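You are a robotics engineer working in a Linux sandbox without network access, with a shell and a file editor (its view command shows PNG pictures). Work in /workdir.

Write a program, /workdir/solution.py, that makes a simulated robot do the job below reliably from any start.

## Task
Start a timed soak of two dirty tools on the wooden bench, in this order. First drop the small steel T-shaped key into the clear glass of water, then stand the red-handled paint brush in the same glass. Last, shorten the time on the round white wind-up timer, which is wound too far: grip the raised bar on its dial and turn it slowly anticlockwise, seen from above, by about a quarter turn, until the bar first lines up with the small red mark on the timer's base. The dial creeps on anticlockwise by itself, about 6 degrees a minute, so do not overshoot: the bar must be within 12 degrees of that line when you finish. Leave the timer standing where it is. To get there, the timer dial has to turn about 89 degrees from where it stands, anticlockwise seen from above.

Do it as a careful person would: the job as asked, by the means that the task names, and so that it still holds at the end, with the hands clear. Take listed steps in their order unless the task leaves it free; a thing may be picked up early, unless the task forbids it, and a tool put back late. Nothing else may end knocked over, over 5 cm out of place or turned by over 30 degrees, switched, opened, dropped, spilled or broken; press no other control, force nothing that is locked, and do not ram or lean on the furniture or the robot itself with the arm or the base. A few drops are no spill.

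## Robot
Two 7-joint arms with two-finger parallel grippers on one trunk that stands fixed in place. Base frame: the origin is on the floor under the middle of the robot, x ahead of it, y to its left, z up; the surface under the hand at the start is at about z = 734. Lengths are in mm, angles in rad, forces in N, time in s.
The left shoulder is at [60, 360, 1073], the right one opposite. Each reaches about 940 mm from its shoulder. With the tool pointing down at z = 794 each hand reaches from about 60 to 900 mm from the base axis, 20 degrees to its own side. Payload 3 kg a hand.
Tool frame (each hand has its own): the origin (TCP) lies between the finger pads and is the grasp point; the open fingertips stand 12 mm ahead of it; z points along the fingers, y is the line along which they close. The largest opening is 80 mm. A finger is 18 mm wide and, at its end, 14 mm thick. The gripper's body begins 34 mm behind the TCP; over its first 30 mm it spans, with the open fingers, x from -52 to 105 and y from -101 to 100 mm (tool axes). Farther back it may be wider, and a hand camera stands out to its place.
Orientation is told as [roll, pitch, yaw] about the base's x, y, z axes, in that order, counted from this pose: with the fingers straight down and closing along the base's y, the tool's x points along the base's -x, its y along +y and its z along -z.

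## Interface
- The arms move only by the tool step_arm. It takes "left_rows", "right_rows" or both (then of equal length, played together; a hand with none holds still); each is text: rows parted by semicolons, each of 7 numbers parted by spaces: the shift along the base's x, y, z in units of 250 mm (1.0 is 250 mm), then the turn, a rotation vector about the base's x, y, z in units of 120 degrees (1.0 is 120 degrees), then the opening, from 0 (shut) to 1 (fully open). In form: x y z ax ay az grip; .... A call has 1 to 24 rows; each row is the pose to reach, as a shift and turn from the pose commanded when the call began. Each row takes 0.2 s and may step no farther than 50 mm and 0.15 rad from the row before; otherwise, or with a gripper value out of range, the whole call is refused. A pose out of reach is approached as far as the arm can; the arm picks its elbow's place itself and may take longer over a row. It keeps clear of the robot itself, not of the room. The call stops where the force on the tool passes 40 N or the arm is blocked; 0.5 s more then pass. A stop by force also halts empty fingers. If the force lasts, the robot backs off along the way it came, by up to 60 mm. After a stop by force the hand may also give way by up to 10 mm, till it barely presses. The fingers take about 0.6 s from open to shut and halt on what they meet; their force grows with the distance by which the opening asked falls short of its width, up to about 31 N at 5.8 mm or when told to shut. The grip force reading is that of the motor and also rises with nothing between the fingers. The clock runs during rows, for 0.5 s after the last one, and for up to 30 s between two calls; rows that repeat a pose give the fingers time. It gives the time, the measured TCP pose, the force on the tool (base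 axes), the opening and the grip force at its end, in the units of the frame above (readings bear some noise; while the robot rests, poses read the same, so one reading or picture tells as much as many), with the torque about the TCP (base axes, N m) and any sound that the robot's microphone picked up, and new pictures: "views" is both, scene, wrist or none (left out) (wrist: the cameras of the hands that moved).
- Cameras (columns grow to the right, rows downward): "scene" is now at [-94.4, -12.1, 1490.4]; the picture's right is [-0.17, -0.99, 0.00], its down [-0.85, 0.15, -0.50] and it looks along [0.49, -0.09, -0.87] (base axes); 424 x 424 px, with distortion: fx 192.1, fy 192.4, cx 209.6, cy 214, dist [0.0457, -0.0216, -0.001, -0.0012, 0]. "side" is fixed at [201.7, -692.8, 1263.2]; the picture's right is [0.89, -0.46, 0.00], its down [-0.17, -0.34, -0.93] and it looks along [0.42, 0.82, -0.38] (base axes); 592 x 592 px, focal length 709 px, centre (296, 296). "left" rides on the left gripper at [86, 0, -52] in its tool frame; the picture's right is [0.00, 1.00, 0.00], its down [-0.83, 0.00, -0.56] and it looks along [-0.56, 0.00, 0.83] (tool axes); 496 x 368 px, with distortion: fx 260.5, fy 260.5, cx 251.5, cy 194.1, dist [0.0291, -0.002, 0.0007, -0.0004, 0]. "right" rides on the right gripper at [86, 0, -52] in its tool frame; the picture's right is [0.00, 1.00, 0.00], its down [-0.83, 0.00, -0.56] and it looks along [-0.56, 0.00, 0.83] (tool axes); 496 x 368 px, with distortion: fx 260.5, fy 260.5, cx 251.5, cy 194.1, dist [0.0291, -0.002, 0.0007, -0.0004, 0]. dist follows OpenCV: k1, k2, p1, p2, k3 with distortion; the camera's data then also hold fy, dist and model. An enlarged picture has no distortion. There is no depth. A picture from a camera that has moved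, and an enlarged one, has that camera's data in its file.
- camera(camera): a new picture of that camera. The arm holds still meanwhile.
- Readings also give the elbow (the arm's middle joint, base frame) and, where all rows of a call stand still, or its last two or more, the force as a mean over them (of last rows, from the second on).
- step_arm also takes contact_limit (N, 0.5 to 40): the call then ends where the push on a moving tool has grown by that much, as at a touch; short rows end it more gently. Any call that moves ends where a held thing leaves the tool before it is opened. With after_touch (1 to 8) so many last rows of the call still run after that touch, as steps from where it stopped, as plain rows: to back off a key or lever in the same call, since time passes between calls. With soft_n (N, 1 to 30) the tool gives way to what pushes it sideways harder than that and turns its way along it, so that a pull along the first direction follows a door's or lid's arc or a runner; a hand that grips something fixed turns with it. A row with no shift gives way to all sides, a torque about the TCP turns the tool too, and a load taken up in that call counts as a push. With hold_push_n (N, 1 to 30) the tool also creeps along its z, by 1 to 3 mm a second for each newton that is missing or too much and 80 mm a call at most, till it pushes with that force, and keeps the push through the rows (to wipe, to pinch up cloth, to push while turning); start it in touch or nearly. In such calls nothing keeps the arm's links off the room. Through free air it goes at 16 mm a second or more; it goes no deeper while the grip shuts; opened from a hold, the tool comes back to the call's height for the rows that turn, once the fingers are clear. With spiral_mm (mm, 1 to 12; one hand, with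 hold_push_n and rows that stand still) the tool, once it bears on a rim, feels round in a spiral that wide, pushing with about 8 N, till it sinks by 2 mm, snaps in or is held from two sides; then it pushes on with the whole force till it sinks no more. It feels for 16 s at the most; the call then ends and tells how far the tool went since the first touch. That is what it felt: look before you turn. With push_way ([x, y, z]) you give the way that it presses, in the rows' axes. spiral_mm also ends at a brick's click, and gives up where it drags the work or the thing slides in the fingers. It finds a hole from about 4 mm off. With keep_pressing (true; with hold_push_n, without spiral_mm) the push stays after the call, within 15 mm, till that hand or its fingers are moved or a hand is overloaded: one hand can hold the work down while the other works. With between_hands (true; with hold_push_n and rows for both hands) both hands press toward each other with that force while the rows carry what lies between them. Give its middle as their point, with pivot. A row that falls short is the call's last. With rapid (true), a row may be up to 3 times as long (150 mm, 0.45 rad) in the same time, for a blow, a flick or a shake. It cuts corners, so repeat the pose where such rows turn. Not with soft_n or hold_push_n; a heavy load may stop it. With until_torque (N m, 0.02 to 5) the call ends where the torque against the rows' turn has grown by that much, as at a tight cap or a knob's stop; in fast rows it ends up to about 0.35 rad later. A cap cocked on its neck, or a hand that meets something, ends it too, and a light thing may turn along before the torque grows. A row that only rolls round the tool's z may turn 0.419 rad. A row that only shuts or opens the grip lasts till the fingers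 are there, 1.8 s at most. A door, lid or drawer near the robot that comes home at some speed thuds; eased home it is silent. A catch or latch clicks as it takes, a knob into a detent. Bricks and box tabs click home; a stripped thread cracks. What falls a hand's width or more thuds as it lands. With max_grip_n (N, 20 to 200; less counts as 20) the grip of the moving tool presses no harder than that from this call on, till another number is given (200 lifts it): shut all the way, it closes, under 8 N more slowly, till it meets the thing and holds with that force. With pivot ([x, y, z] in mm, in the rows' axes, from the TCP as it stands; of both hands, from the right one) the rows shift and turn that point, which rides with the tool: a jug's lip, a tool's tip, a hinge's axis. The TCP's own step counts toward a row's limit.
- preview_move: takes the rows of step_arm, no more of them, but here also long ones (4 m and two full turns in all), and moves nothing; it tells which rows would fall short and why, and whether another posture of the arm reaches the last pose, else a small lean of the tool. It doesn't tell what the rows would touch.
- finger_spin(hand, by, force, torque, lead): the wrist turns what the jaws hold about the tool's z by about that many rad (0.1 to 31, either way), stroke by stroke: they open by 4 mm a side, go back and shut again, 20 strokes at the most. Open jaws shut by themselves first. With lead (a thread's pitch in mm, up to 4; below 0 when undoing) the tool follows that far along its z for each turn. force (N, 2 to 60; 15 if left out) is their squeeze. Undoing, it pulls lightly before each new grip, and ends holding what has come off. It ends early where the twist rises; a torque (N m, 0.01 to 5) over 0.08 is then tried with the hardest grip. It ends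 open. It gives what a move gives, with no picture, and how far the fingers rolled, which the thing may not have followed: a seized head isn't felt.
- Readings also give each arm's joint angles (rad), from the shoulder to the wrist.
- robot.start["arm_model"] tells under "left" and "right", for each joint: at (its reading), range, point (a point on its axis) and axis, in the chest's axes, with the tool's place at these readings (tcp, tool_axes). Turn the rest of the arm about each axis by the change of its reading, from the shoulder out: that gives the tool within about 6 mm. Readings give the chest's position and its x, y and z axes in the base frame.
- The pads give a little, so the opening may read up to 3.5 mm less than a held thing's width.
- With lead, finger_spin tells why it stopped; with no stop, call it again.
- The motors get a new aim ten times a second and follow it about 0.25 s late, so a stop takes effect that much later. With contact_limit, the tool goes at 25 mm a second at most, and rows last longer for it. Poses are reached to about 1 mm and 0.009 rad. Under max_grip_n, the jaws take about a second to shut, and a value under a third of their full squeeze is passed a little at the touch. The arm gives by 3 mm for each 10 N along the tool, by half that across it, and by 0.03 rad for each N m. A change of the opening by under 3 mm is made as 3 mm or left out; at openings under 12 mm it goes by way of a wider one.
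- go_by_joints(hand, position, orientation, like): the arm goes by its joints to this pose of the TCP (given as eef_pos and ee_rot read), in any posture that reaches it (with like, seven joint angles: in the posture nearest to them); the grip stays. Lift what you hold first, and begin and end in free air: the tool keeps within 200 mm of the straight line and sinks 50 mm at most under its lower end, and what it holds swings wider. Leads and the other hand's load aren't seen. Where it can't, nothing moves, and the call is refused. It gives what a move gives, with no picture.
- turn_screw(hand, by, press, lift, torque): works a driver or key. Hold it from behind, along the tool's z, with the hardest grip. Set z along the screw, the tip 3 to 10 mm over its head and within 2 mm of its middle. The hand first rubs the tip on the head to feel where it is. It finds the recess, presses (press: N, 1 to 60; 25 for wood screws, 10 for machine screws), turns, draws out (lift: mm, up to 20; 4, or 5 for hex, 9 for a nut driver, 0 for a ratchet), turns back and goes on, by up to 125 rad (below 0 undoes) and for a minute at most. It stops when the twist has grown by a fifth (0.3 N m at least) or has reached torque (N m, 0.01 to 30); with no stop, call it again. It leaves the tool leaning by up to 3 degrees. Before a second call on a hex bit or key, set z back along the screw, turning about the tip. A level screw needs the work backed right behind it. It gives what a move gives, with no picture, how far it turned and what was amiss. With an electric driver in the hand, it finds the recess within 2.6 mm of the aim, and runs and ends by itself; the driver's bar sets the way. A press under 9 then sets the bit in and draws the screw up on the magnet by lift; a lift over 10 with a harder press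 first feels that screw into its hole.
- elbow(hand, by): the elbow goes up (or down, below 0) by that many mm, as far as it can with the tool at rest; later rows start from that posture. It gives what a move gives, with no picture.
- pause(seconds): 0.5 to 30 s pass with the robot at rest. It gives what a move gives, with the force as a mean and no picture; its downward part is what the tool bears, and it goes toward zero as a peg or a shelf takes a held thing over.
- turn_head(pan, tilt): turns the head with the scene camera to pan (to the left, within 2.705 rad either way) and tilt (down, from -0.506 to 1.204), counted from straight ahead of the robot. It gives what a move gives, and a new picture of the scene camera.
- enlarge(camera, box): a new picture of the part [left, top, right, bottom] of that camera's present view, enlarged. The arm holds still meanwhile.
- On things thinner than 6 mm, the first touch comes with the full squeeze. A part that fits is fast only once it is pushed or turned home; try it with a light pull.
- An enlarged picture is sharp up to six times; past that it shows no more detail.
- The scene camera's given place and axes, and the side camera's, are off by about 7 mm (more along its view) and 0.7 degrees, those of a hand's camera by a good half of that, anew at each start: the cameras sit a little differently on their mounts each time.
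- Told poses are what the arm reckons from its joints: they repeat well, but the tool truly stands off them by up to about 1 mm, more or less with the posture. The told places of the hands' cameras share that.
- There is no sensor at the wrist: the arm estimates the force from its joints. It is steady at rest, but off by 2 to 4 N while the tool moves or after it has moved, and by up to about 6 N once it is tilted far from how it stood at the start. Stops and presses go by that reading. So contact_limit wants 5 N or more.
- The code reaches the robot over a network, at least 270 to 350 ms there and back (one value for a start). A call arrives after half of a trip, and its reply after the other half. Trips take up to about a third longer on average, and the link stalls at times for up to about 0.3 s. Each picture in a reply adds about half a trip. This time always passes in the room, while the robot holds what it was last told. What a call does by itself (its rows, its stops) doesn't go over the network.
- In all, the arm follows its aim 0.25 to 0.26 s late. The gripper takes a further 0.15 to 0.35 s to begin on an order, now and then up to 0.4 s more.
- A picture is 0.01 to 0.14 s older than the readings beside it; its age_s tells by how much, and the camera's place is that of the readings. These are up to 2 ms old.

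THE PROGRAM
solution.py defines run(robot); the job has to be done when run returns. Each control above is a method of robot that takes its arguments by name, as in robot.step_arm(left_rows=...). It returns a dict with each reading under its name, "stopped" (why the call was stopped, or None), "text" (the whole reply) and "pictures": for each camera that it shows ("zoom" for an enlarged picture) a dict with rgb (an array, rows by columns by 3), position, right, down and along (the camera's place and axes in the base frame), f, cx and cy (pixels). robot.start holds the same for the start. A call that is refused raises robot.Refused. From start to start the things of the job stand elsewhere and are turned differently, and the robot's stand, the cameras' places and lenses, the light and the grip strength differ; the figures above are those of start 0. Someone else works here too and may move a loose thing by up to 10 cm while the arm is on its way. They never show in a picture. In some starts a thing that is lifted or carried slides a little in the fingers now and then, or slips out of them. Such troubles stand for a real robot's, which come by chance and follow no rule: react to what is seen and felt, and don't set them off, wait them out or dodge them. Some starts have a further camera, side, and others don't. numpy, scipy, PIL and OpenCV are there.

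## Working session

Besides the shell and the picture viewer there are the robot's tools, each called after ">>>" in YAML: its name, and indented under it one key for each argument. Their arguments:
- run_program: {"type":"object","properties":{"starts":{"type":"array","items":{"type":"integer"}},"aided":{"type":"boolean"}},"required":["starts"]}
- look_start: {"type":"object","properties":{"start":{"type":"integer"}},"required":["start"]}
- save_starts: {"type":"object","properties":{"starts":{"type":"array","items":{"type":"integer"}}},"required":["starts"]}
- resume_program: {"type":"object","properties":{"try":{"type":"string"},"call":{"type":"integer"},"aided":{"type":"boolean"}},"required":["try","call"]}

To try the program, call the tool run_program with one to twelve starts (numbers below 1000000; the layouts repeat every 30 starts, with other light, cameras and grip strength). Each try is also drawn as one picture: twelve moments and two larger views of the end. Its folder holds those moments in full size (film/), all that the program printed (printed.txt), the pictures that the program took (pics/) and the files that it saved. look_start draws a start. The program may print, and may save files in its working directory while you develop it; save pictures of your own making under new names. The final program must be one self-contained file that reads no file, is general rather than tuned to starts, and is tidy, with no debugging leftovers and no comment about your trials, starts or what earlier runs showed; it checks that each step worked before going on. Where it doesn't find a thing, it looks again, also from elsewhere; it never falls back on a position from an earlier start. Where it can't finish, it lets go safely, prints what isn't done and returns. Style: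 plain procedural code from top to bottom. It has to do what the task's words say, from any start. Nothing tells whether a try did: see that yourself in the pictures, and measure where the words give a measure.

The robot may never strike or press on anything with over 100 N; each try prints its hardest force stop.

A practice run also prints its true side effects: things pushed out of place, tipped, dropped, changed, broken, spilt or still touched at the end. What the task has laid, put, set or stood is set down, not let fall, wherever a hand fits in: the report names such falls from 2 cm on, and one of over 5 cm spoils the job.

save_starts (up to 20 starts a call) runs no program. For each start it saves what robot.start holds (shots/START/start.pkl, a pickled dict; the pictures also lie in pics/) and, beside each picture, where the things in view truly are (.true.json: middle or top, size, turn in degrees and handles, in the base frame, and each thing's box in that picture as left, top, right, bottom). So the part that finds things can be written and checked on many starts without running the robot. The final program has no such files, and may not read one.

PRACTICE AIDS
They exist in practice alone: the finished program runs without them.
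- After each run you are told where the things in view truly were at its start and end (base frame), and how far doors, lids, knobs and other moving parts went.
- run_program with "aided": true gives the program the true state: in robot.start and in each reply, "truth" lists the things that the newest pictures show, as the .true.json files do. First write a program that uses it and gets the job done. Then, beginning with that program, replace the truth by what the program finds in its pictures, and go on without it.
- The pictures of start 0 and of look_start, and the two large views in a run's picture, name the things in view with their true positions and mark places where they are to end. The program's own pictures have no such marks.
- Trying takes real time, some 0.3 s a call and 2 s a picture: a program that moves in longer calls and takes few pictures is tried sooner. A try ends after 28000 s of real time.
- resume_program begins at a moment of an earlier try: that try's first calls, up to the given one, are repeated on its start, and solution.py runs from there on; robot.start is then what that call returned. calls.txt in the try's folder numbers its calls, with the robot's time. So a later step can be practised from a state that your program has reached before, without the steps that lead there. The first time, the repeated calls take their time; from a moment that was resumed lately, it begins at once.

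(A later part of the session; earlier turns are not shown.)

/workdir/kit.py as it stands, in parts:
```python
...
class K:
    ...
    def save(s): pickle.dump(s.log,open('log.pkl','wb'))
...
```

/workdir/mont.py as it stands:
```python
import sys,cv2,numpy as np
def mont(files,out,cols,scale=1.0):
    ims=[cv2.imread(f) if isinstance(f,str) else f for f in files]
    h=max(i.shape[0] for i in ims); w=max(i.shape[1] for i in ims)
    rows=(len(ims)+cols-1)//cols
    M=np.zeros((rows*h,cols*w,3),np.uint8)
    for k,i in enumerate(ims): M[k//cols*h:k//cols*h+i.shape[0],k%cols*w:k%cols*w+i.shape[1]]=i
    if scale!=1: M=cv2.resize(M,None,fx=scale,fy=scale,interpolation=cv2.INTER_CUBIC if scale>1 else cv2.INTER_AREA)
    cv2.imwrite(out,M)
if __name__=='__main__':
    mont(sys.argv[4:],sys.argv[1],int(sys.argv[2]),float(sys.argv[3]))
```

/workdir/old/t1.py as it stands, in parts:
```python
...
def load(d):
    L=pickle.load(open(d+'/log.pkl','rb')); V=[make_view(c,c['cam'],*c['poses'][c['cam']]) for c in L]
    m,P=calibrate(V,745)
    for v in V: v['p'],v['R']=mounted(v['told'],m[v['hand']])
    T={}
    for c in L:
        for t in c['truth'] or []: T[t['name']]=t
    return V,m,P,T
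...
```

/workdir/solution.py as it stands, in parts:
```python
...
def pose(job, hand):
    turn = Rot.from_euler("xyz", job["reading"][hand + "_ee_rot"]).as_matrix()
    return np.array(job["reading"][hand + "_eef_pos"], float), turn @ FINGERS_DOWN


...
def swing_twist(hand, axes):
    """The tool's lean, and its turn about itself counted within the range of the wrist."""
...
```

```bash
cd /workdir && cat src/c_view.py src/d_bench.py; sed -n 1,110p src/e_find.py; ls runs/032_start1030/pics | head -80
```

```text
# Pictures

def make_view(job, hand, picture):
    """A hand camera's picture without distortion, with the fingers masked out and the colour cast removed."""
    K = np.array([[picture["f"], 0, picture["cx"]], [0, picture.get("fy", picture["f"]), picture["cy"]], [0, 0, 1.0]])
    rgb = np.ascontiguousarray(picture["rgb"])
    mask = np.full(rgb.shape[:2], 255, np.uint8)
    row, col = np.mgrid[:rgb.shape[0], :rgb.shape[1]]
    if picture.get("dist") is not None:
        maps = cv2.initUndistortRectifyMap(K, np.array(picture["dist"], float), None, K, rgb.shape[1::-1], cv2.CV_32FC1)
        rgb = cv2.remap(rgb, *maps, cv2.INTER_CUBIC, borderMode=cv2.BORDER_REPLICATE)
        mask = cv2.remap(mask, *maps, cv2.INTER_NEAREST)
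        a, b = np.abs(col - K[0, 2]) / K[0, 0] + (80 - width(job, hand)) / 165, (row - K[1, 2]) / K[1, 1]
        mask[(b > 0.25) & (a > 0.29) & (b > 0.25 + 0.8 * (a - 0.68))] = 0
    if hand not in job["gain"]:
        job["gain"][hand] = grey_gain(rgb, K)
    u, _, w = np.linalg.svd(np.stack([picture["right"], picture["down"], picture["along"]], 1))
    told = (np.array(picture["position"], float), u @ w)
    p, R = mounted(told, job["mount"][hand])
    rgb = np.clip(rgb * job["gain"][hand], 0, 255).astype(np.uint8)
    logs = np.log(cv2.GaussianBlur(rgb.astype(np.float32), (0, 0), 0.7) + 12)
    tones = np.dstack([logs.mean(2), logs[..., 0] - logs[..., 2], logs[..., 0] - logs[..., 1], mask / np.float32(255)])
    wood = ((tones[..., 2] > 0.115) & (tones[..., 2] < 0.45) & (mask > 0)).astype(np.float32)
    return {"rgb": rgb, "mask": mask, "tones": tones, "wood": wood, "K": K, "told": told, "p": p, "R": R,
            "hand": hand, "tool": pose(job, hand)}


def grey_gain(rgb, K):
    """The colour gains that make the open fingers' pads grey."""
    samples = []
    for side in (-1, 1):
        col, row = (K @ [0.49 * side, 0.46, 1])[:2].astype(int)
        window = rgb[row - 25:row + 25, col - 25:col + 25].reshape(-1, 3).astype(float)
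        low, high = np.percentile(window.mean(1), [10, 50])
        samples.append(window[(window.mean(1) >= low) & (window.mean(1) <= high)])
    colour = np.vstack(samples).mean(0)
    return colour.mean() / colour


def mounted(told, mount):
    return told[0] + told[1] @ mount[:3], told[1] @ Rot.from_rotvec(mount[3:] / 200).as_matrix()


def look(job, hand):
    view = make_view(job, hand, job["robot"].camera(camera=hand)["pictures"][hand])
    job["lens"][hand] = view["K"]
    return view


def look_closely(job, hand, point, radius):
    """An enlarged view of what lies within the radius of the point."""
    tcp, axes = pose(job, hand)
    p, R = mounted((tcp + axes @ CAMERA_AT, axes @ CAMERA_AXES), job["mount"][hand])
    col, row = project({"p": p, "R": R, "K": job["lens"][hand]}, point)
    half = np.clip(job["lens"][hand][0, 0] * radius / ((point - p) @ R[:, 2]), 32, 150)
    col, row = np.clip(col, half * 4 / 3, 495 - half * 4 / 3), np.clip(row, half, 367 - half)
    box = [int(col - half * 4 / 3), int(row - half), int(col + half * 4 / 3), int(row + half)]
    return make_view(job, hand, job["robot"].enlarge(camera=hand, box=box)["pictures"]["zoom"])


def viewpoint(point, yaw, slant, distance, ahead=0.0):
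    """The tool pose whose camera sees the point from that slant off the vertical, ahead (rad) of its picture's middle."""
    camera = point + distance * (UP * np.cos(slant) - heading(yaw) * np.sin(slant))
    axes = tool_axes(yaw, slant - ahead - CAMERA_SLANT)
    return camera - axes @ CAMERA_AT, axes


def project(view, points):
    q = (np.asarray(points, float) - view["p"]) @ view["R"] @ view["K"].T
    return q[..., :2] / np.maximum(q[..., 2:], 1.0)


def sample(image, cells):
    """The image's values at fractional [row, column] places."""
    return ndi.map_coordinates(image, np.moveaxis(cells, -1, 0), order=1, mode="nearest")


def camera_rays(view, pixels):
    pixels = np.asarray(pixels, float)
    return np.concatenate([pixels, np.ones_like(pixels[..., :1])], -1) @ np.linalg.inv(view["K"]).T


def make_grid(low, high, step):
    low = np.array(low[:2], float)
    return {"low": low, "step": step, "shape": tuple(int(n) for n in np.ceil((np.array(high[:2]) - low) / step))}


def cell_to_xy(grid, cells):
    return grid["low"] + grid["step"] * np.asarray(cells, float)


def xy_to_cell(grid, xy):
    return (np.asarray(xy, float)[..., :2] - grid["low"]) / grid["step"]


def grid_xy(grid):
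    return cell_to_xy(grid, np.moveaxis(np.indices(grid["shape"]), 0, -1))


def top_view(view, image, grid, z, mode=cv2.INTER_LINEAR):
    """The image laid on the level z: rows run along the base's x, columns along its y."""
    s, offset = grid["step"], np.r_[grid["low"], z] - view["p"]
    H = view["K"] @ view["R"].T @ np.array([[0, s, offset[0]], [s, 0, offset[1]], [0, 0, offset[2]]])
    return cv2.warpPerspective(image, H, grid["shape"][::-1], flags=mode | cv2.WARP_INVERSE_MAP)


def median_layer(layers):
    """The median of top views whose last channel tells where they see anything, and how many see each cell."""
    seen = np.array(layers)[..., -1:] > 0.99
    ranked, count = np.sort(np.where(seen, np.array(layers)[..., :-1], np.float32(9)), 0), seen.sum(0)
    middle = np.take_along_axis(ranked, np.array([np.maximum(count - 1, 0) // 2, count // 2]), 0).mean(0)
    return middle * (count > 0), count[..., 0]


def usual_tones(views, grid, z):
    return median_layer([top_view(v, v["tones"], grid, z) for v in views])


def agreement(layers):
    """How alike the fine patterns of the top views are, which is high where a surface lies at their level."""
    patterns, count = [], 0
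    for layer in layers:
        seen = cv2.erode((layer[..., 3] > 0.99).astype(np.float32), np.ones((5, 5)))
        fine = layer[..., 0] - cv2.blur(np.ascontiguousarray(layer[..., 0]), (5, 5))
        patterns.append(seen * fine / np.sqrt(cv2.blur(fine * fine, (5, 5)) + 0.012 ** 2))
        count = count + seen
    return cv2.blur((sum(patterns) ** 2 - sum(p * p for p in patterns)) / np.maximum(count * (count - 1), 12), (3, 3))


# Calibrating the hand cameras

def pad_pixels(views):
    """Middles of the two dark finger pads, which stay put while the background changes."""
    bright = np.max([cv2.GaussianBlur(v["rgb"].max(2).astype(np.float32), (0, 0), 0.7) for v in views], 0)
    found = []
    for side in (-1, 1):
        left, top = (views[0]["K"] @ [0.47 * side, 0.45, 1])[:2].astype(int) - 60
        window = bright[top:top + 130, left:left + 120]
        labels, _ = ndi.label(ndi.binary_opening(window < np.percentile(window, [8, 45]).mean(), iterations=2))
        row, col = ndi.center_of_mass(labels == 1 + np.argmax(np.bincount(labels.ravel(), minlength=2)[1:]))
        found.append([left + col, top + row])
    return np.array(found)


def match_views(views, grid, z):
    """Pairs of views that show the same spot, and the rays along which they see it."""
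    sift = cv2.SIFT_create(nfeatures=700, contrastThreshold=0.012, edgeThreshold=7, enable_precise_upscale=True)
    features = []
    for v in views:
        grey = top_view(v, cv2.cvtColor(v["rgb"], cv2.COLOR_RGB2GRAY), grid, z, cv2.INTER_CUBIC)
        grey = (255 * (grey / 255) ** 0.7).astype(np.uint8)
        seen = cv2.erode(top_view(v, v["mask"], grid, z, cv2.INTER_NEAREST), np.ones((15, 15)))
        spots = sorted({(*k.pt, k.size, k.octave) for k in sift.detect(grey, seen) if k.size < 12})
        spots, looks = sift.compute(grey, [cv2.KeyPoint(x, y, size, 0, 0, octave) for x, y, size, octave in spots])
        if len(spots) > 2:
            xy = cell_to_xy(grid, [k.pt[::-1] for k in spots])
            features.append((len(features), v, xy, looks, camera_rays(v, project(v, np.c_[xy, np.full(len(xy), z)]))))
    pairs, rays_a, rays_b = [], [], []
    for (i, _, xy_a, looks_a, a), (j, _, xy_b, looks_b, b) in itertools.combinations(features, 2):
        unlike = (looks_a ** 2).sum(1)[:, None] + (looks_b ** 2).sum(1) - 2 * looks_a @ looks_b.T
        unlike[np.linalg.norm(xy_a[:, None] - xy_b, axis=2) > 45] = 1e6
        best, two = unlike.argmin(1), np.partition(unlike, 1, axis=1)
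        good = (two[:, 0] < 0.5 * two[:, 1]) & (two[:, 0] < 260 ** 2) & (unlike.argmin(0)[best] == np.arange(len(best)))
        pairs += [(i, j)] * good.sum()
        rays_a.append(a[good])
        rays_b.append(b[best[good]])
    return [f[1] for f in features], *np.array(pairs).T, np.vstack(rays_a), np.vstack(rays_b)


def calibrate(job, views):
    """Finds how the hand cameras truly sit, from matched spots and the finger pads."""
    middle = np.mean([v["tool"][0] for v in views], 0)
    grid = make_grid(middle - [260, 420, 0], middle + [300, 420, 0], 1.0)
    used, first, second, rays_a, rays_b = match_views(views, grid, job["z"] + 10)
    owners = [[v for v in views if v["hand"] == hand] for hand in HANDS]
    pad_rays = [camera_rays(own[0], pad_pixels(own)) for own in owners]

    def ray_gaps(x):
        places = [mounted(v["told"], x.reshape(2, 6)[HANDS.index(v["hand"])]) for v in used]
        p, R = np.array([q[0] for q in places]), np.array([q[1] for q in places])
        a, b = np.einsum("nij,nj->ni", R[first], rays_a), np.einsum("nij,nj->ni", R[second], rays_b)
        return ((p[second] - p[first]) * unit(np.cross(a, b) + 1e-9)).sum(1)

    def pad_errors(x):
        errors = []
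        for own, rays, mount in zip(owners, pad_rays, x.reshape(2, 6)):
            p, R = mounted(own[-1]["told"], mount)
            tcp, axes = own[-1]["tool"]
            pads = (tcp + PAD_MIDDLE * [[1, -1, 1], [1, 1, 1]] @ axes.T - p) @ R
            errors.append((pads - rays * pads[:, 2:])[:, :2].ravel())
        return np.concatenate(errors)

    x, spread = np.zeros(12), np.tile([3, 3, 3, 1.2, 1.2, 1.2], 2)
    for scale in (4, 2, 1, 0.6, 0.5, 0.5):
        weight = 1 / (1 + (ray_gaps(x) / scale) ** 2)
        pad_weight = 15 / (1 + (pad_errors(x) / (3 * scale)) ** 2) * (scale < 4)
        x = least_squares(lambda q: np.r_[ray_gaps(q) * weight, pad_errors(q) * pad_weight, q / spread],
                          x, method="lm", max_nfev=40).x
    job["mount"] = dict(zip(HANDS, x.reshape(2, 6)))
    for v in views:
        v["p"], v["R"] = mounted(v["told"], job["mount"][v["hand"]])


# The bench and what stands on it

def find_wall(job, views, step):
    """The wall's normal and distance: the line behind which the wood ends for good."""
    grid = make_grid([max(v["tool"][0][0] for v in views) - 80, -600], [1200, 600], step)
    seen = sum(top_view(v, v["tones"], grid, job["z"])[..., 3] for v in views)
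    wood = sum(top_view(v, v["wood"], grid, job["z"]) for v in views)
    xy, wood = grid_xy(grid)[seen > 0.99], wood[seen > 0.99] / seen[seen > 0.99]
    best = (8000 / step ** 2, None, None)
    for angle in np.radians(np.r_[-20:-3:1.0, -3:3:0.25, 3:21:1.0]):
        normal = heading(angle)[:2]
        before = np.cumsum(np.bincount(np.clip(xy @ normal / step + 0.5, 0, None).astype(int), wood - 0.4, 1))
        stretch = before - np.minimum.accumulate(before)
        if stretch.max() > best[0]:
            best = (stretch.max(), normal, (stretch.argmax() + 0.5) * step)
    if best[1] is not None:
        job["wall"] = best[1:]
    return best[1] is not None


def bench_grid(job, views, step):
    """A grid over the stretch of bench that the views cover."""
    normal, distance = job["wall"]
    ends = np.mean([v["tool"][0][1] for v in views]) + np.array([-330, 330])
    wall = (distance - ends * normal[1]) / normal[0]
    return make_grid([wall.min() - (distance - job["front"]) - 70, ends[0]], [wall.max() + 10, ends[1]], step)


def measure_bench(job):
    """Refines the bench's height and the wall, and finds the front edge: the strongest line that runs along the wall."""
    job["front"] = job["wall"][1] - 380
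    views, grid = job["views"], bench_grid(job, job["views"], 1.5)
    wood = np.mean([top_view(v, v["wood"], grid, job["z"]) for v in views], 0) > 0.6
    levels = job["z"] + np.arange(-15, 16, 1.5)
    sharpness = np.array([(agreement([top_view(v, v["tones"], grid, z) for v in views]) * wood).mean() for z in levels])
    job["z"] = np.average(levels, weights=np.maximum(sharpness - 0.7 * sharpness.max(), 0) + 1e-12)
    find_wall(job, views, 2.0)
    tones, count = usual_tones(views, grid, job["z"])
    rise = np.clip(np.gradient(tones, axis=0) * [1, 2, 4], -0.1, 0.1)[count > 2]
    rows = (grid_xy(grid)[count > 2] @ job["wall"][0] / 1.5).astype(int)
    lines = sum(np.abs(np.bincount(rows, rise[:, k])) for k in range(3))
    job["front"] = 1.5 * (0.5 + ndi.uniform_filter1d(lines, 3)[:int((job["wall"][1] - 150) / 1.5)].argmax())


def survey(job, y):
    """New views from all round the stretch of bench at that y, by both hands."""
    normal, distance = job["wall"]
    job["views"], job["heights"] = [], None
    for hand in HANDS[::-1]:
        centre = (distance - 170) * normal + (y + 65 * SIDE[hand]) * np.array([-normal[1], normal[0]])
        arm = centre - shoulder(hand)[:2]
        centre -= unit(arm) * max(0.0, np.linalg.norm(arm) - 740)
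        ring = [(-45, -12, 30), (10, 5, 45), (60, -10, 30), (115, -5, 40), (170, -22, 10), (225, -15, 25)]
        if -SIDE[hand] * swing_twist(hand, pose(job, hand)[1])[2] > np.pi / 2:
            ring.reverse()
        job["opening"][hand] = 80.0
        for yaw, pitch, back in ring:
            yaw = -SIDE[hand] * np.radians(yaw)
            travel(job, hand, (np.r_[centre, job["z"] + TRAVEL] - back * heading(yaw), tool_axes(yaw, np.radians(pitch))))
            job["views"].append(look(job, hand))


def level_cost(views, grid, z):
    """How badly the views agree that the level z is a surface, and how many see bare wood through it."""
    layers = np.array([top_view(v, v["tones"], grid, z) for v in views])
    seen = (layers[..., 3] > 0.99).astype(np.float32)
    count, tones = seen.sum(0), layers[..., :3] * seen[..., None]
    off = np.minimum(np.abs(tones - tones.sum(0) / np.maximum(count, 1)[..., None]) @ np.float32([0.6, 1, 1]), 0.5)
    cost = 1.5 * ((off * seen).sum(0) + 0.9) / (count + 2) - agreement(layers)
    return cost, sum(top_view(v, v["wood"], grid, z) for v in views)


def smoothest_levels(cost):
    """Semi-global matching: the level of each cell that is cheap and like its neighbours'."""
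    total = np.zeros_like(cost)
    for axis in (1, 2):
        lines, sums = np.ascontiguousarray(np.moveaxis(cost, axis, 0)), np.moveaxis(total, axis, 0)
        for order in (range(len(lines)), reversed(range(len(lines)))):
            path = np.zeros_like(lines[0])
            for i in order:
                best = np.minimum(path, 1.0)
                best[1:] = np.minimum(best[1:], path[:-1] + 0.08)
                best[:-1] = np.minimum(best[:-1], path[1:] + 0.08)
                path = lines[i] + best
                path -= path.min(0)
                sums[i] += path
    return total.argmin(0)


def measure_heights(job):
    """A map of how high things stand on the surveyed stretch of bench, without the glass."""
    grid = bench_grid(job, job["views"], 1.5)
    levels = np.arange(0, 104, 2.0)
    cost, wood = np.array([level_cost(job["views"], grid, job["z"] + z) for z in levels]).swapaxes(0, 1)
    cost[1:] += 0.4 * np.minimum(wood[1:], 3) + 0.1 * np.clip(np.cumsum(np.minimum(wood, 1), 0)[1:] - 8, 0, 10)
    heights = ndi.median_filter(levels[smoothest_levels(cost)], 3)
    cells = grid_xy(grid)
    depth = cells @ job["wall"][0]
    heights[(depth < job["front"] + 3) | (depth > job["wall"][1] - 12)] = 0
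    heights[np.linalg.norm(cells - job["glass"], axis=2) < GLASS_RADIUS + 4] = 0
    return grid, heights


def map_obstacles(job, xy, target):
    """Maps the distance to the things that stand round a place; what lies under the target's points is struck off for good."""
    grid, heights = job["heights"] = job["heights"] or measure_heights(job)
    tops, last = np.zeros(grid["shape"]), np.array(grid["shape"]) - 1
    np.maximum.at(tops, tuple(np.clip(np.round(xy_to_cell(grid, target)), 0, last).astype(int).T), target[:, 2] - job["z"] + 14)
    heights[heights < ndi.grey_dilation(tops, 5)] = 0
    low, high = [np.clip(xy_to_cell(grid, xy + side), 0, last).astype(int) for side in (-165, 165)]
    near = heights[low[0]:high[0] + 1, low[1]:high[1] + 1]
    near = ndi.grey_opening(np.where(near > 4, ndi.grey_closing(near, 13), 0), 3)[..., None]
    solid = (near >= np.arange(0, 120, 1.5)) & (near > 0)
    distances = (ndi.distance_transform_edt(~solid) - ndi.distance_transform_edt(solid)) * 1.5 - 0.75
    job["obstacles"] = (cell_to_xy(grid, low), distances.astype(np.float32))
    job["H"] = near[..., 0]  # DEV


# Finding the things

def ring_scores(image, grid, inner, outer):
    """The image's mean over a ring round each cell, in each of eight sectors."""
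    half = int(outer / grid["step"]) + 1
    x, y = np.mgrid[-half:half + 1, -half:half + 1] * grid["step"]
    ring = np.clip(np.minimum(np.hypot(x, y) - inner, outer - np.hypot(x, y)) / grid["step"] + 0.5, 0, 1)
    sector = np.round(np.arctan2(y, x) / (np.pi / 4)) % 8
    kernels = [ring * (sector == k) for k in range(8)]
    return np.array([cv2.filter2D(image, -1, kernel / kernel.sum(), borderType=cv2.BORDER_CONSTANT) for kernel in kernels])


def peak(scores, grid):
    cell = np.array(np.unravel_index(scores.argmax(), scores.shape))
    near = cell + combinations([-1, 0, 1], [-1, 0, 1]).T
    weights = sample(scores, near) - sample(scores, near).min() + 1e-9
    return cell_to_xy(grid, weights @ near / weights.sum()), scores.max()


def find_glass(job, views, grid, sectors=slice(1, 6)):
    """The middle of the glass, by the thin ring of its rim; the sectors that count are ranked from the faintest."""
    layers, box = [], np.ones((7, 7))
    for v in views:
        layer = top_view(v, v["tones"], grid, job["z"] + GLASS_HEIGHT - 1)
        grey, seen = np.ascontiguousarray(layer[..., 0]), np.ascontiguousarray(layer[..., 3])
        line = cv2.morphologyEx(grey, cv2.MORPH_BLACKHAT, box) + 0.5 * cv2.morphologyEx(grey, cv2.MORPH_TOPHAT, box)
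        layers.append(np.dstack([np.minimum(line / 0.35, 1), cv2.erode(seen, box)]))
    lines = median_layer(layers)[0][..., 0]
    r = GLASS_RADIUS - 1.5
    scores = ring_scores(lines, grid, r - 1, r + 1) - ring_scores(lines, grid, r + 3, r + 6)
    xy, score = peak(np.sort(scores, 0)[sectors].mean(0), grid)
    LOG[:] = [round(float(score), 2)]  # DEV
    return xy if score > 0.2 else None


def find_timer(job, views, grid):
    """The middle of the timer, by its white dial."""
    tones, count = usual_tones(views, grid, job["z"] + DIAL_TOP)
    white = (tones[..., 0] - 2 * np.abs(tones[..., 2])) * (count > 0)
    r = DIAL_RADIUS
    face = np.minimum(ring_scores(white, grid, r - 4, r - 1), ring_scores(white, grid, 5, r - 4).min(0))
    scores = face - ring_scores(white, grid, r + 1, r + 4)
    xy, score = peak(np.sort(scores, 0)[1:5].mean(0) * (ndi.minimum_filter(count, int(70 / grid["step"])) > 0), grid)
    LOG[:] = [round(float(score), 2)]  # DEV
    return xy if score > 0.5 else None


def key_pattern():
    """Points on and round the key, whose head lies toward +x, and their brightness and greyness."""
    u, v = np.mgrid[-38:38.1:1.0, -20:20.1:1.0]
    shaft, shank, head = [np.clip(np.minimum(np.minimum(u - a, b - u), half - np.abs(v)) + 0.5, 0, 1)
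                          for a, b, half in ((-30.5, -6.5, 1.7), (-6.5, 24, 2.6), (24, 30.5, 13))]
    near = (ndi.distance_transform_edt(shaft + shank + head < 0.5) < 6) & ((u + v) % 2 == 0)
    bright, grey = shank - 0.2 * shaft - head, -0.7 * shaft - shank - 0.7 * head
    patterns = [ndi.gaussian_filter(image, 0.9)[near] for image in (bright, grey)]
    return (u + 1j * v)[near], [unit(pattern - pattern.mean()) for pattern in patterns]


def key_likeness(tones, grid, places, pattern, every=1):
    """How well the key fits at each of the places (x, y, angle)."""
    points, (bright, grey) = pattern
    xy = places[:, :1] + 1j * places[:, 1:2] + np.exp(1j * places[:, 2:]) * points[::every]
    cells = xy_to_cell(grid, np.stack([xy.real, xy.imag], -1))
    total = 0
    for channel, expected, share, noise in ((0, bright, 0.4, 0.03), (2, grey, 0.6, 0.008)):
        values = sample(tones[..., channel], cells)
        values -= values.mean(1, keepdims=True)
        total += share * values @ unit(expected[::every]) / np.sqrt((values ** 2 + noise ** 2).sum(1))
    return total


def find_key(job, views, grid, height=4.0):
    """The middle of the key and the direction of its head."""
    tones, count = usual_tones(views, grid, job["z"] + height)
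    strip = cv2.morphologyEx(np.minimum(tones[..., 2], 0.3), cv2.MORPH_BLACKHAT, np.ones((11, 11)))
    strip *= ndi.minimum_filter(count, 11) >= min(len(views), 3)
    cells = np.argwhere((strip == ndi.maximum_filter(strip, 3)) & (strip > 0.02))
    cells = cells[np.argsort(-strip[tuple(cells.T)])[:250]]
    if len(cells) == 0:
        return None
    which, angle, along = combinations(range(len(cells)), np.radians(np.arange(0, 360, 10)), [-14, -6, 2])
    places = np.c_[cell_to_xy(grid, cells[which.astype(int)]) + along[:, None] * heading(angle)[:, :2], angle]
    pattern = key_pattern()
    places = places[np.argsort(-key_likeness(tones, grid, places, pattern, 5))[:12]]
    for size in (2, 2, 1, 1, 0.5, 0.25):
        tried = places[:, None] + size * combinations([-1, 0, 1], [-1, 0, 1], [-0.04, 0, 0.04]).T
        scores = key_likeness(tones, grid, tried.reshape(-1, 3), pattern).reshape(len(places), -1)
        places = tried[np.arange(len(places)), scores.argmax(1)]
    x, y, angle = places[scores.max(1).argmax()]
    LOG[:] = [round(float(scores.max()), 2)]  # DEV
    return (np.array([x, y, job["z"] + height]), heading(angle)) if scores.max() > 0.6 else None


def redness(view):
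    return ((view["tones"][..., 2] > 0.6) & (view["tones"][..., 1] > 0.5)).astype(np.uint8)


def handle_half_width(along):
    return np.interp(along, *HANDLE_HALF_WIDTH)


def handle_errors(views, depths, tip, axis, across):
    """How far (mm) the handle's two edges and its middle are, in each view, from fitting the red; hidden parts count little."""
    along = np.r_[np.arange(4, HANDLE_LENGTH - 3, 5), 0, 0, 0, [HANDLE_LENGTH] * 3]
    half = handle_half_width(along) * ((along > 0) & (along < HANDLE_LENGTH))
    middles, errors = tip + along[:, None] * axis, []
    for view, depth in zip(views, depths):
        side = unit(np.cross(axis, middles[12] - view["p"]))
        reach = np.hypot(half * (side @ across), np.minimum(half, HANDLE_HALF_THICK) * (side @ np.cross(axis, across)))
        points = middles + np.multiply.outer([-1, 1, 0], reach)[..., None] * side
000_left.json
000_left.png
000_right.json
000_right.png
000_scene.json
000_scene.png
000_side.json
000_side.png
003_left.json
003_left.png
006_left.json
006_left.png
008_left.json
008_left.png
011_left.json
011_left.png
013_left.json
013_left.png
016_left.json
016_left.png
020_right.json
020_right.png
022_right.json
022_right.png
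025_right.json
025_right.png
027_right.json
027_right.png
030_right.json
030_right.png
032_right.json
032_right.png
042_left.json
042_left.png
054_left.json
054_left.png
059_left.json
059_left.png
061_left.json
061_left.png
064_left.json
064_left.png
077_right.json
077_right.png
080_right.json
080_right.png
082_right.json
082_right.png
084_right.json
084_right.png
100_right.json
100_right.png
104_right.json
104_right.png
106_right.json
106_right.png
108_right.json
108_right.png
122_right.json
122_right.png
125_right.json
125_right.png
127_right.json
127_right.png
129_right.json
129_right.png
143_right.json
143_right.png
145_right.json
145_right.png
147_right.json
147_right.png
149_right.json
149_right.png
163_right.json
163_right.png
165_right.json
165_right.png
167_right.json
167_right.png
```

```bash
cd /workdir && python3 -c "
from PIL import Image, ImageDraw
import glob
names=['042_left','054_left','059_left','061_left','077_right','082_right','100_right','104_right','122_right','125_right','143_right','163_right']
W=Image.new('RGB',(496*4,368*3))
for i,n in enumerate(names):
    im=Image.open(f'runs/032_start1030/pics/{n}.png').convert('RGB').resize((496,368))
    ImageDraw.Draw(im).text((5,5),n,fill=(255,255,0))
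    W.paste(im,((i%4)*496,(i//4)*368))
W.save('view/m1030.png')
"; cat x8.py; cat rep.py; cat calls.py
```

```text
def run(robot):
    job=dict(robot=robot,reading=robot.start,opening={'right':80.,'left':80.},z=734.,wall=(np.array([1.,0]),830.))
    job['reading']=robot.pause(seconds=0.5)
    h='left'
    print(pose(job,h)[0], np.degrees(swing_twist(h,pose(job,h)[1])), job['reading'][h+'_joint angles'])
    for yaw,pit in ((43,-10),(51,-15),(55,-20),(70,-15)):
        A=tool_axes(np.radians(yaw),np.radians(pit)); P=np.array([577,128,750.])
        out=[]
        for step,turn in ((300,.7),(150,.4),(100,.25),(80,.2)):
            path=path_through(h,[pose(job,h),raised(job,(P,A)),(P,A)],step,turn)
            t=robot.preview_move(**rows_for(job,h,path[-24:]))['text']
            out.append((len(path),'ok' if 'short' not in t else t[t.find('row'):][:70]))
        print(yaw,out)
    A=tool_axes(np.radians(51),np.radians(-15))
    print(move(job,h,raised(job,(P,A))),pose(job,h)[0], np.degrees(swing_twist(h,pose(job,h)[1])), job['reading'][h+'_joint angles'])
from lib import *
def track(d,names=('steel t key','glass tumbler','paint brush','timer dial','wind-up','led bulb','black power')):
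    L=loadlog(d); last={}; t=0
    for i,(n,kw,r) in enumerate(L):
        if isinstance(r,str): print(i,r[:200]); continue
        t=r.get('t',t)
        for x in r.get('truth') or []:
            for k in names:
                if k in x['name']:
                    st=np.array([*x['centre'],x.get('yaw',0),x.get('tilt',0),(x.get('now',0)+t/10 if 'now' in x else 0)])
                    if k in last and np.abs(st-last[k]).max()>2.5: print(' ',i,t,k,st[:5] if 'now' not in x else (st[:3],x['now']))
                    if k not in last or np.abs(st-last[k]).max()>2.5: last[k]=st
if __name__=='__main__': track(sys.argv[1])
from lib import *
L=loadlog(sys.argv[1]); a,b=int(sys.argv[2]),int(sys.argv[3]); key=sys.argv[4] if len(sys.argv)>4 else None
for i in range(a,min(b+1,len(L))):
    n,kw,r=L[i]
    if isinstance(r,str): print(i,r); continue
    h='left' if 'left_rows' in kw or kw.get('camera')=='left' else 'right'
    if n=='step_arm':
        job={'reading':r}; p,A=pose(job,h)
        T=[t for t in r.get('truth') or [] if key and key in t['name']]
        print(i,r['t'],h[0],len(kw[h+'_rows'].split(';')),p,np.degrees(swing_twist(h,A)).round(),'w',r[h+'_gripper_width'],'j7',r[h+'_joint angles'][6],(r['stopped'] or '')[:70],*([((np.array(T[0]['centre'])-p)@A),T[0]['yaw'],T[0]['tilt']] if T else []))
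    else: print(i,n,kw.get('camera',''),r['text'][:150] if n=='preview_move' else '')
```

View /workdir/view/m1030.png

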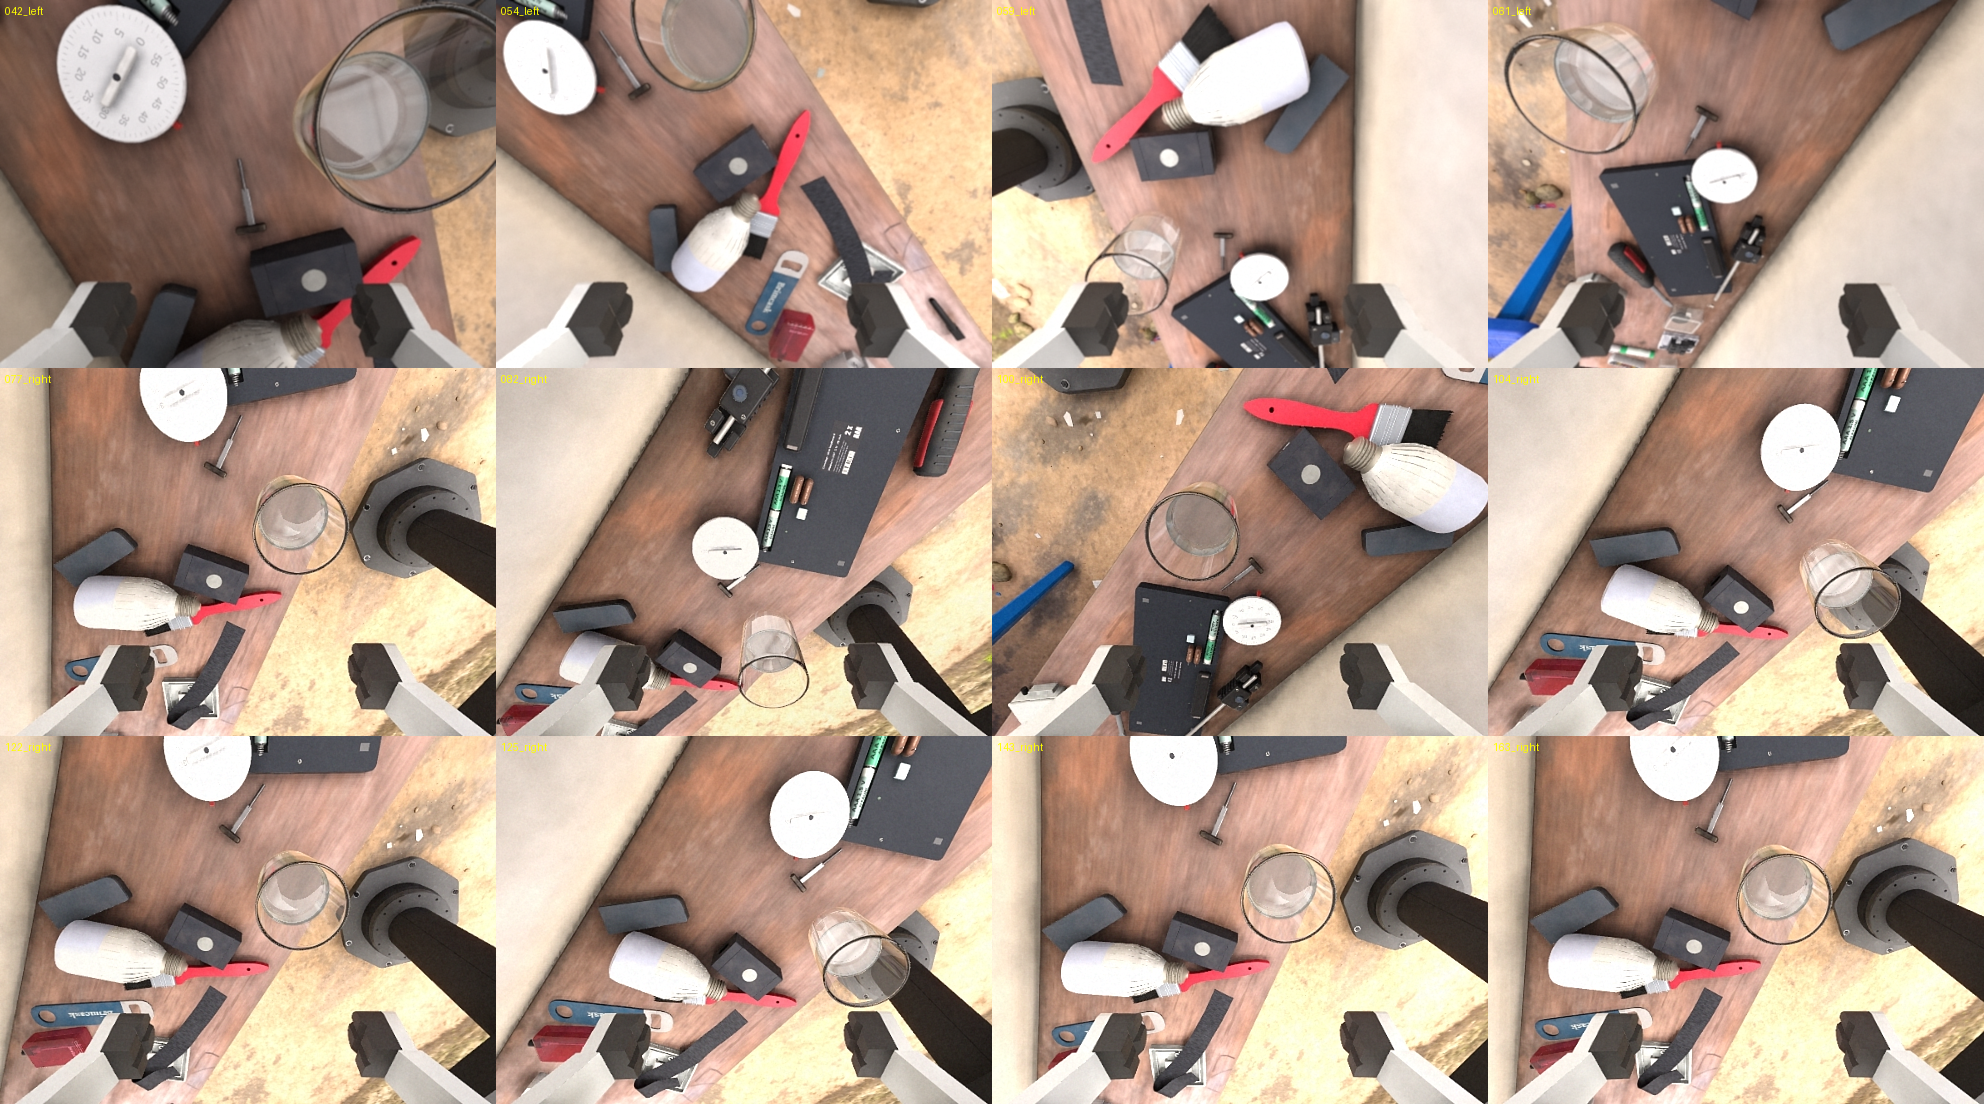

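```bash
cd /workdir && cat > x9.py <<'E'
def run(robot):
    job=dict(robot=robot,reading=robot.start)
    r=robot.pause(seconds=0.5); job['reading']=r
    p,A=pose(job,'right')
    print(p,np.degrees(swing_twist('right',A)).round(),r['right_gripper_width'],r['right_grip_force'],r['right_contact_force'])
    c=robot.camera(camera='right')
    for t in c.get('truth') or []:
        if 'key' in t['name'] or 'timer' in t['name'] or 'glass' in t['name']: print(t['name'],t['centre'],t.get('yaw'),t.get('tilt'))
E
cat src/[a-y]_*.py x9.py > solution.py
```

```text
(no output)
```

>>> resume_program:
  try: "032_start1030"
  call: 110
  aided: true

```text
start 1030: the program ran to its end; ended at 233 s after 2 calls; force stops 0; side effects: t key is still touched; picture: runs/034_start1030/film.png
truly, at the start (base frame, mm): small steel t key middle [727.0, -11.0, 738.0], turned 80.0 degrees; glass tumbler middle [641.0, -43.0, 780.0], turned 26.0 degrees; medium red paint brush middle [691.0, 116.0, 741.0], turned 31.0 degrees; timer dial middle [767.0, -113.0, 763.0], turned to 268.8 degrees (shut 0.0, open 330.0); black and red screwdriver middle [711.0, -382.0, 749.0], turned -53.0 degrees; junction box lid middle [632.0, -459.0, 758.0], turned -134.0 degrees; white junction box middle [629.0, -455.0, 745.0], turned -134.0 degrees; brown capacitor middle [740.0, -215.0, 757.0], turned -64.0 degrees; black keyboard middle [746.0, -271.0, 745.0], turned -63.0 degrees; keyboard power slider middle [726.0, -195.0, 751.0], slid to 0.0 (shut 0.0, open 5.0); brown capacitor middle [749.0, -211.0, 757.0], turned -63.0 degrees; black webbing strap middle [667.0, 261.0, 743.0], its own corners [[664.0, 134.0, 735.0], [656.0, 294.0, 747.0], [637.0, 318.0, 741.0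], [634.0, 141.0, 735.0]], 88% lying open; pale grey light switch middle [677.0, 298.0, 740.0], turned -73.0 degrees; green aaa battery middle [761.0, -200.0, 747.0], turned -63.0 degrees; grey aaa battery middle [741.0, -161.0, 747.0], turned -63.0 degrees; carriage guide rod middle [841.0, -295.0, 752.0], slid to 0.0 (shut 0.0, open 26.0)
truly, at the end (base frame, mm): small steel t key middle [719.0, -86.0, 738.0], turned 82.0 degrees; glass tumbler middle [641.0, -43.0, 780.0], turned 26.0 degrees; medium red paint brush middle [691.0, 116.0, 741.0], turned 31.0 degrees; timer dial middle [768.0, -115.0, 763.0], turned to 245.5 degrees (shut 0.0, open 330.0); keyboard battery spring middle [730.0, -139.0, 746.0], slid to 2.6 (shut 0.0, open 6.0); round wind-up timer middle [768.0, -115.0, 747.0], turned -63.0 degrees; grey aaa battery middle [741.0, -161.0, 747.0], turned -63.0 degrees; keyboard power slider middle [726.0, -195.0, 751.0], slid to 0.0 (shut 0.0, open 5.0); green aaa battery middle [761.0, -200.0, 747.0], turned -63.0 degrees; brown capacitor middle [749.0, -211.0, 757.0], turned -63.0 degrees; brown capacitor middle [740.0, -215.0, 757.0], turned -64.0 degrees; black power adapter middle [701.0, 61.0, 749.0], turned 176.0 degrees; black keyboard middle [746.0, -271.0, 745.0], turned -63.0 degrees; grey battery cover middle [840.0, 83.0, 741.0], turned -133.0 degrees; black lens carriage middle [848.0, -225.0, 748.0], turned -90.0 degrees; big led bulb middle [770.0, 115.0, 766.0], turned -76.0 degrees
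truly, parts that move: timer dial turns from 0 (shut) to 330 (open) degrees: 268.8 at the start, 245.5 to 268.8 on the way, 245.5 at the end; keyboard power slider slides from 0 (shut) to 5 (open) mm: 0 at the start, 0 to 0 on the way, 0 at the end; carriage guide rod slides from 0 (shut) to 26 (open) mm: 0 at the start, 0 to 0 on the way, 0 at the end; clear case lid turns from 0 (shut) to 150 (open) degrees: -0 at the start, -0 to -0 on the way, -0 at the end; keyboard battery spring slides from 0 (shut) to 6 (open) mm: 2.6 at the start, 2.6 to 2.6 on the way, 2.6 at the end
[717.1 -77.7 752.1] [ 17.   6. 110.] 0.0 22.3 [0.4, 0.3, 1.3]
small steel t key [719.0, -86.0, 738.0] 82.0 0
glass tumbler [641.0, -43.0, 780.0] 26.0 0
timer dial [768.0, -115.0, 763.0] None None
keyboard battery spring [730.0, -139.0, 746.0] None None
round wind-up timer [768.0, -115.0, 747.0] -63.0 0
keyboard power slider [726.0, -195.0, 751.0] None None
black keyboard [746.0, -271.0, 745.0] -63.0 0
```

```bash
cd /workdir && cat lib.py ed.py; sed -n 1,60p grasps.py; python3 -c "
import json,glob
f=sorted(glob.glob('shots/*/pics/*.true.json')+glob.glob('shots/*/*.true.json'))[0]
d=json.load(open(f)); 
d=d if isinstance(d,list) else d.get('things',d)
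print(f,[x for x in d if 'key' in x['name']][:1])
"; ls runs | wc -l; ls runs/*/log.pkl | wc -l
```

```text
import glob,pickle,json,time,sys
from mont import mont
SRC=''.join(open(f).read() for f in sorted(glob.glob('/workdir/src/[a-y]_*.py')))
exec(compile(SRC,'sol','exec'))
def truth(s):
    th={}
    for f in glob.glob(f'/workdir/shots/{s%30}/pics/*.true.json'):
        for t in json.load(open(f))['things']: th[t['name']]=t
    return th
def newjob(reading,robot=None):
    return dict(robot=robot,reading=reading,opening={h:80. for h in HANDS},gain={},mount={h:np.zeros(6) for h in HANDS},lens={},z=BENCH_Z)
np.set_printoptions(precision=1,suppress=True,linewidth=170)
def loadlog(d): return pickle.load(open(d+'/log.pkl','rb'))
def logviews(L,job=None):
    job=job or newjob(L[0][2]); V=[]
    for h in HANDS: make_view(job,h,L[0][2]['pictures'][h]) if L[0][2].get('pictures',{}).get(h) else None
    for i,(n,kw,r) in enumerate(L):
        if isinstance(r,str): continue
        if 'left_eef_pos' in r: job['reading']=r
        if n in('camera','enlarge') and kw['camera'] in HANDS:
            v=make_view(job,kw['camera'],list(r['pictures'].values())[0]); v['call']=i; v['zoom']=n=='enlarge'; v['truth']={t['name']:t for t in r.get('truth') or []}; v['t']=job['reading']['t']; V.append(v)
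    return job,V
def recal(job,V):
    for v in V: v['p'],v['R']=mounted(v['told'],job['mount'][v['hand']])
def bgr(v): return np.ascontiguousarray(v['rgb'][...,::-1])
def norm8(a,lo=None,hi=None):
    lo=np.percentile(a,1) if lo is None else lo; hi=np.percentile(a,99) if hi is None else hi
    return cv2.cvtColor(np.clip((a-lo)/(hi-lo)*255,0,255).astype(np.uint8),cv2.COLOR_GRAY2BGR)
def sub(f,a,b,n=1):
    f='/workdir/src/'+[x for x in __import__('os').listdir('/workdir/src') if x.startswith(f)][0]
    s=open(f).read(); assert s.count(a)>=1,(f,a); open(f,'w').write(s.replace(a,b) if n==0 else s.replace(a,b,n))
from lib import *
def show(d,keys=('t key','brush')):
    L=loadlog(d); last={}
    for i,(n,kw,r) in enumerate(L):
        if isinstance(r,str): continue
        if n=='step_arm' and 'max_grip_n' in kw:
            h='left' if 'left_rows' in kw else 'right'
            p,A=pose({'reading':r},h)
            c=[(np.linalg.norm(np.array(t['centre'])-p),t['name']) for t in r['truth'] if any(k in t['name'] for k in keys+('dial',))]
            name=min(c)[1]
            if 'dial' in name: continue
            print(d[-8:],i,name[-5:],'tcp',p,'st',np.degrees(swing_twist(h,A)).round(),'touch:',L[i-2][2]['stopped'] is not None)
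            for j in range(i-1,i+3):
                r=L[j][2]
                if L[j][0]!='step_arm': continue
                p,A=pose({'reading':r},h); T=[t for t in r['truth'] if t['name']==name]
                if T: print('    ',j,'z%.1f'%(p[2]-734),'w',r[h+'_gripper_width'],(r['stopped'] or '')[8:17],(np.array(T[0]['centre'])-p)@A,T[0]['centre'][2]-734,T[0]['yaw'],T[0]['tilt'])
if __name__=='__main__':
    for d in sys.argv[2:]: show(d,(sys.argv[1],))
shots/0/pics/000_left.true.json [{'name': 'small steel t key', 'centre': [636.0, -59.0, 738.0], 'size': [61.0, 26.0, 7.0], 'yaw': 86.0, 'tilt': 0, 'foot_top_z': [734.0, 741.0], 'box': [69, 101, 111, 118]}]
91
73
```

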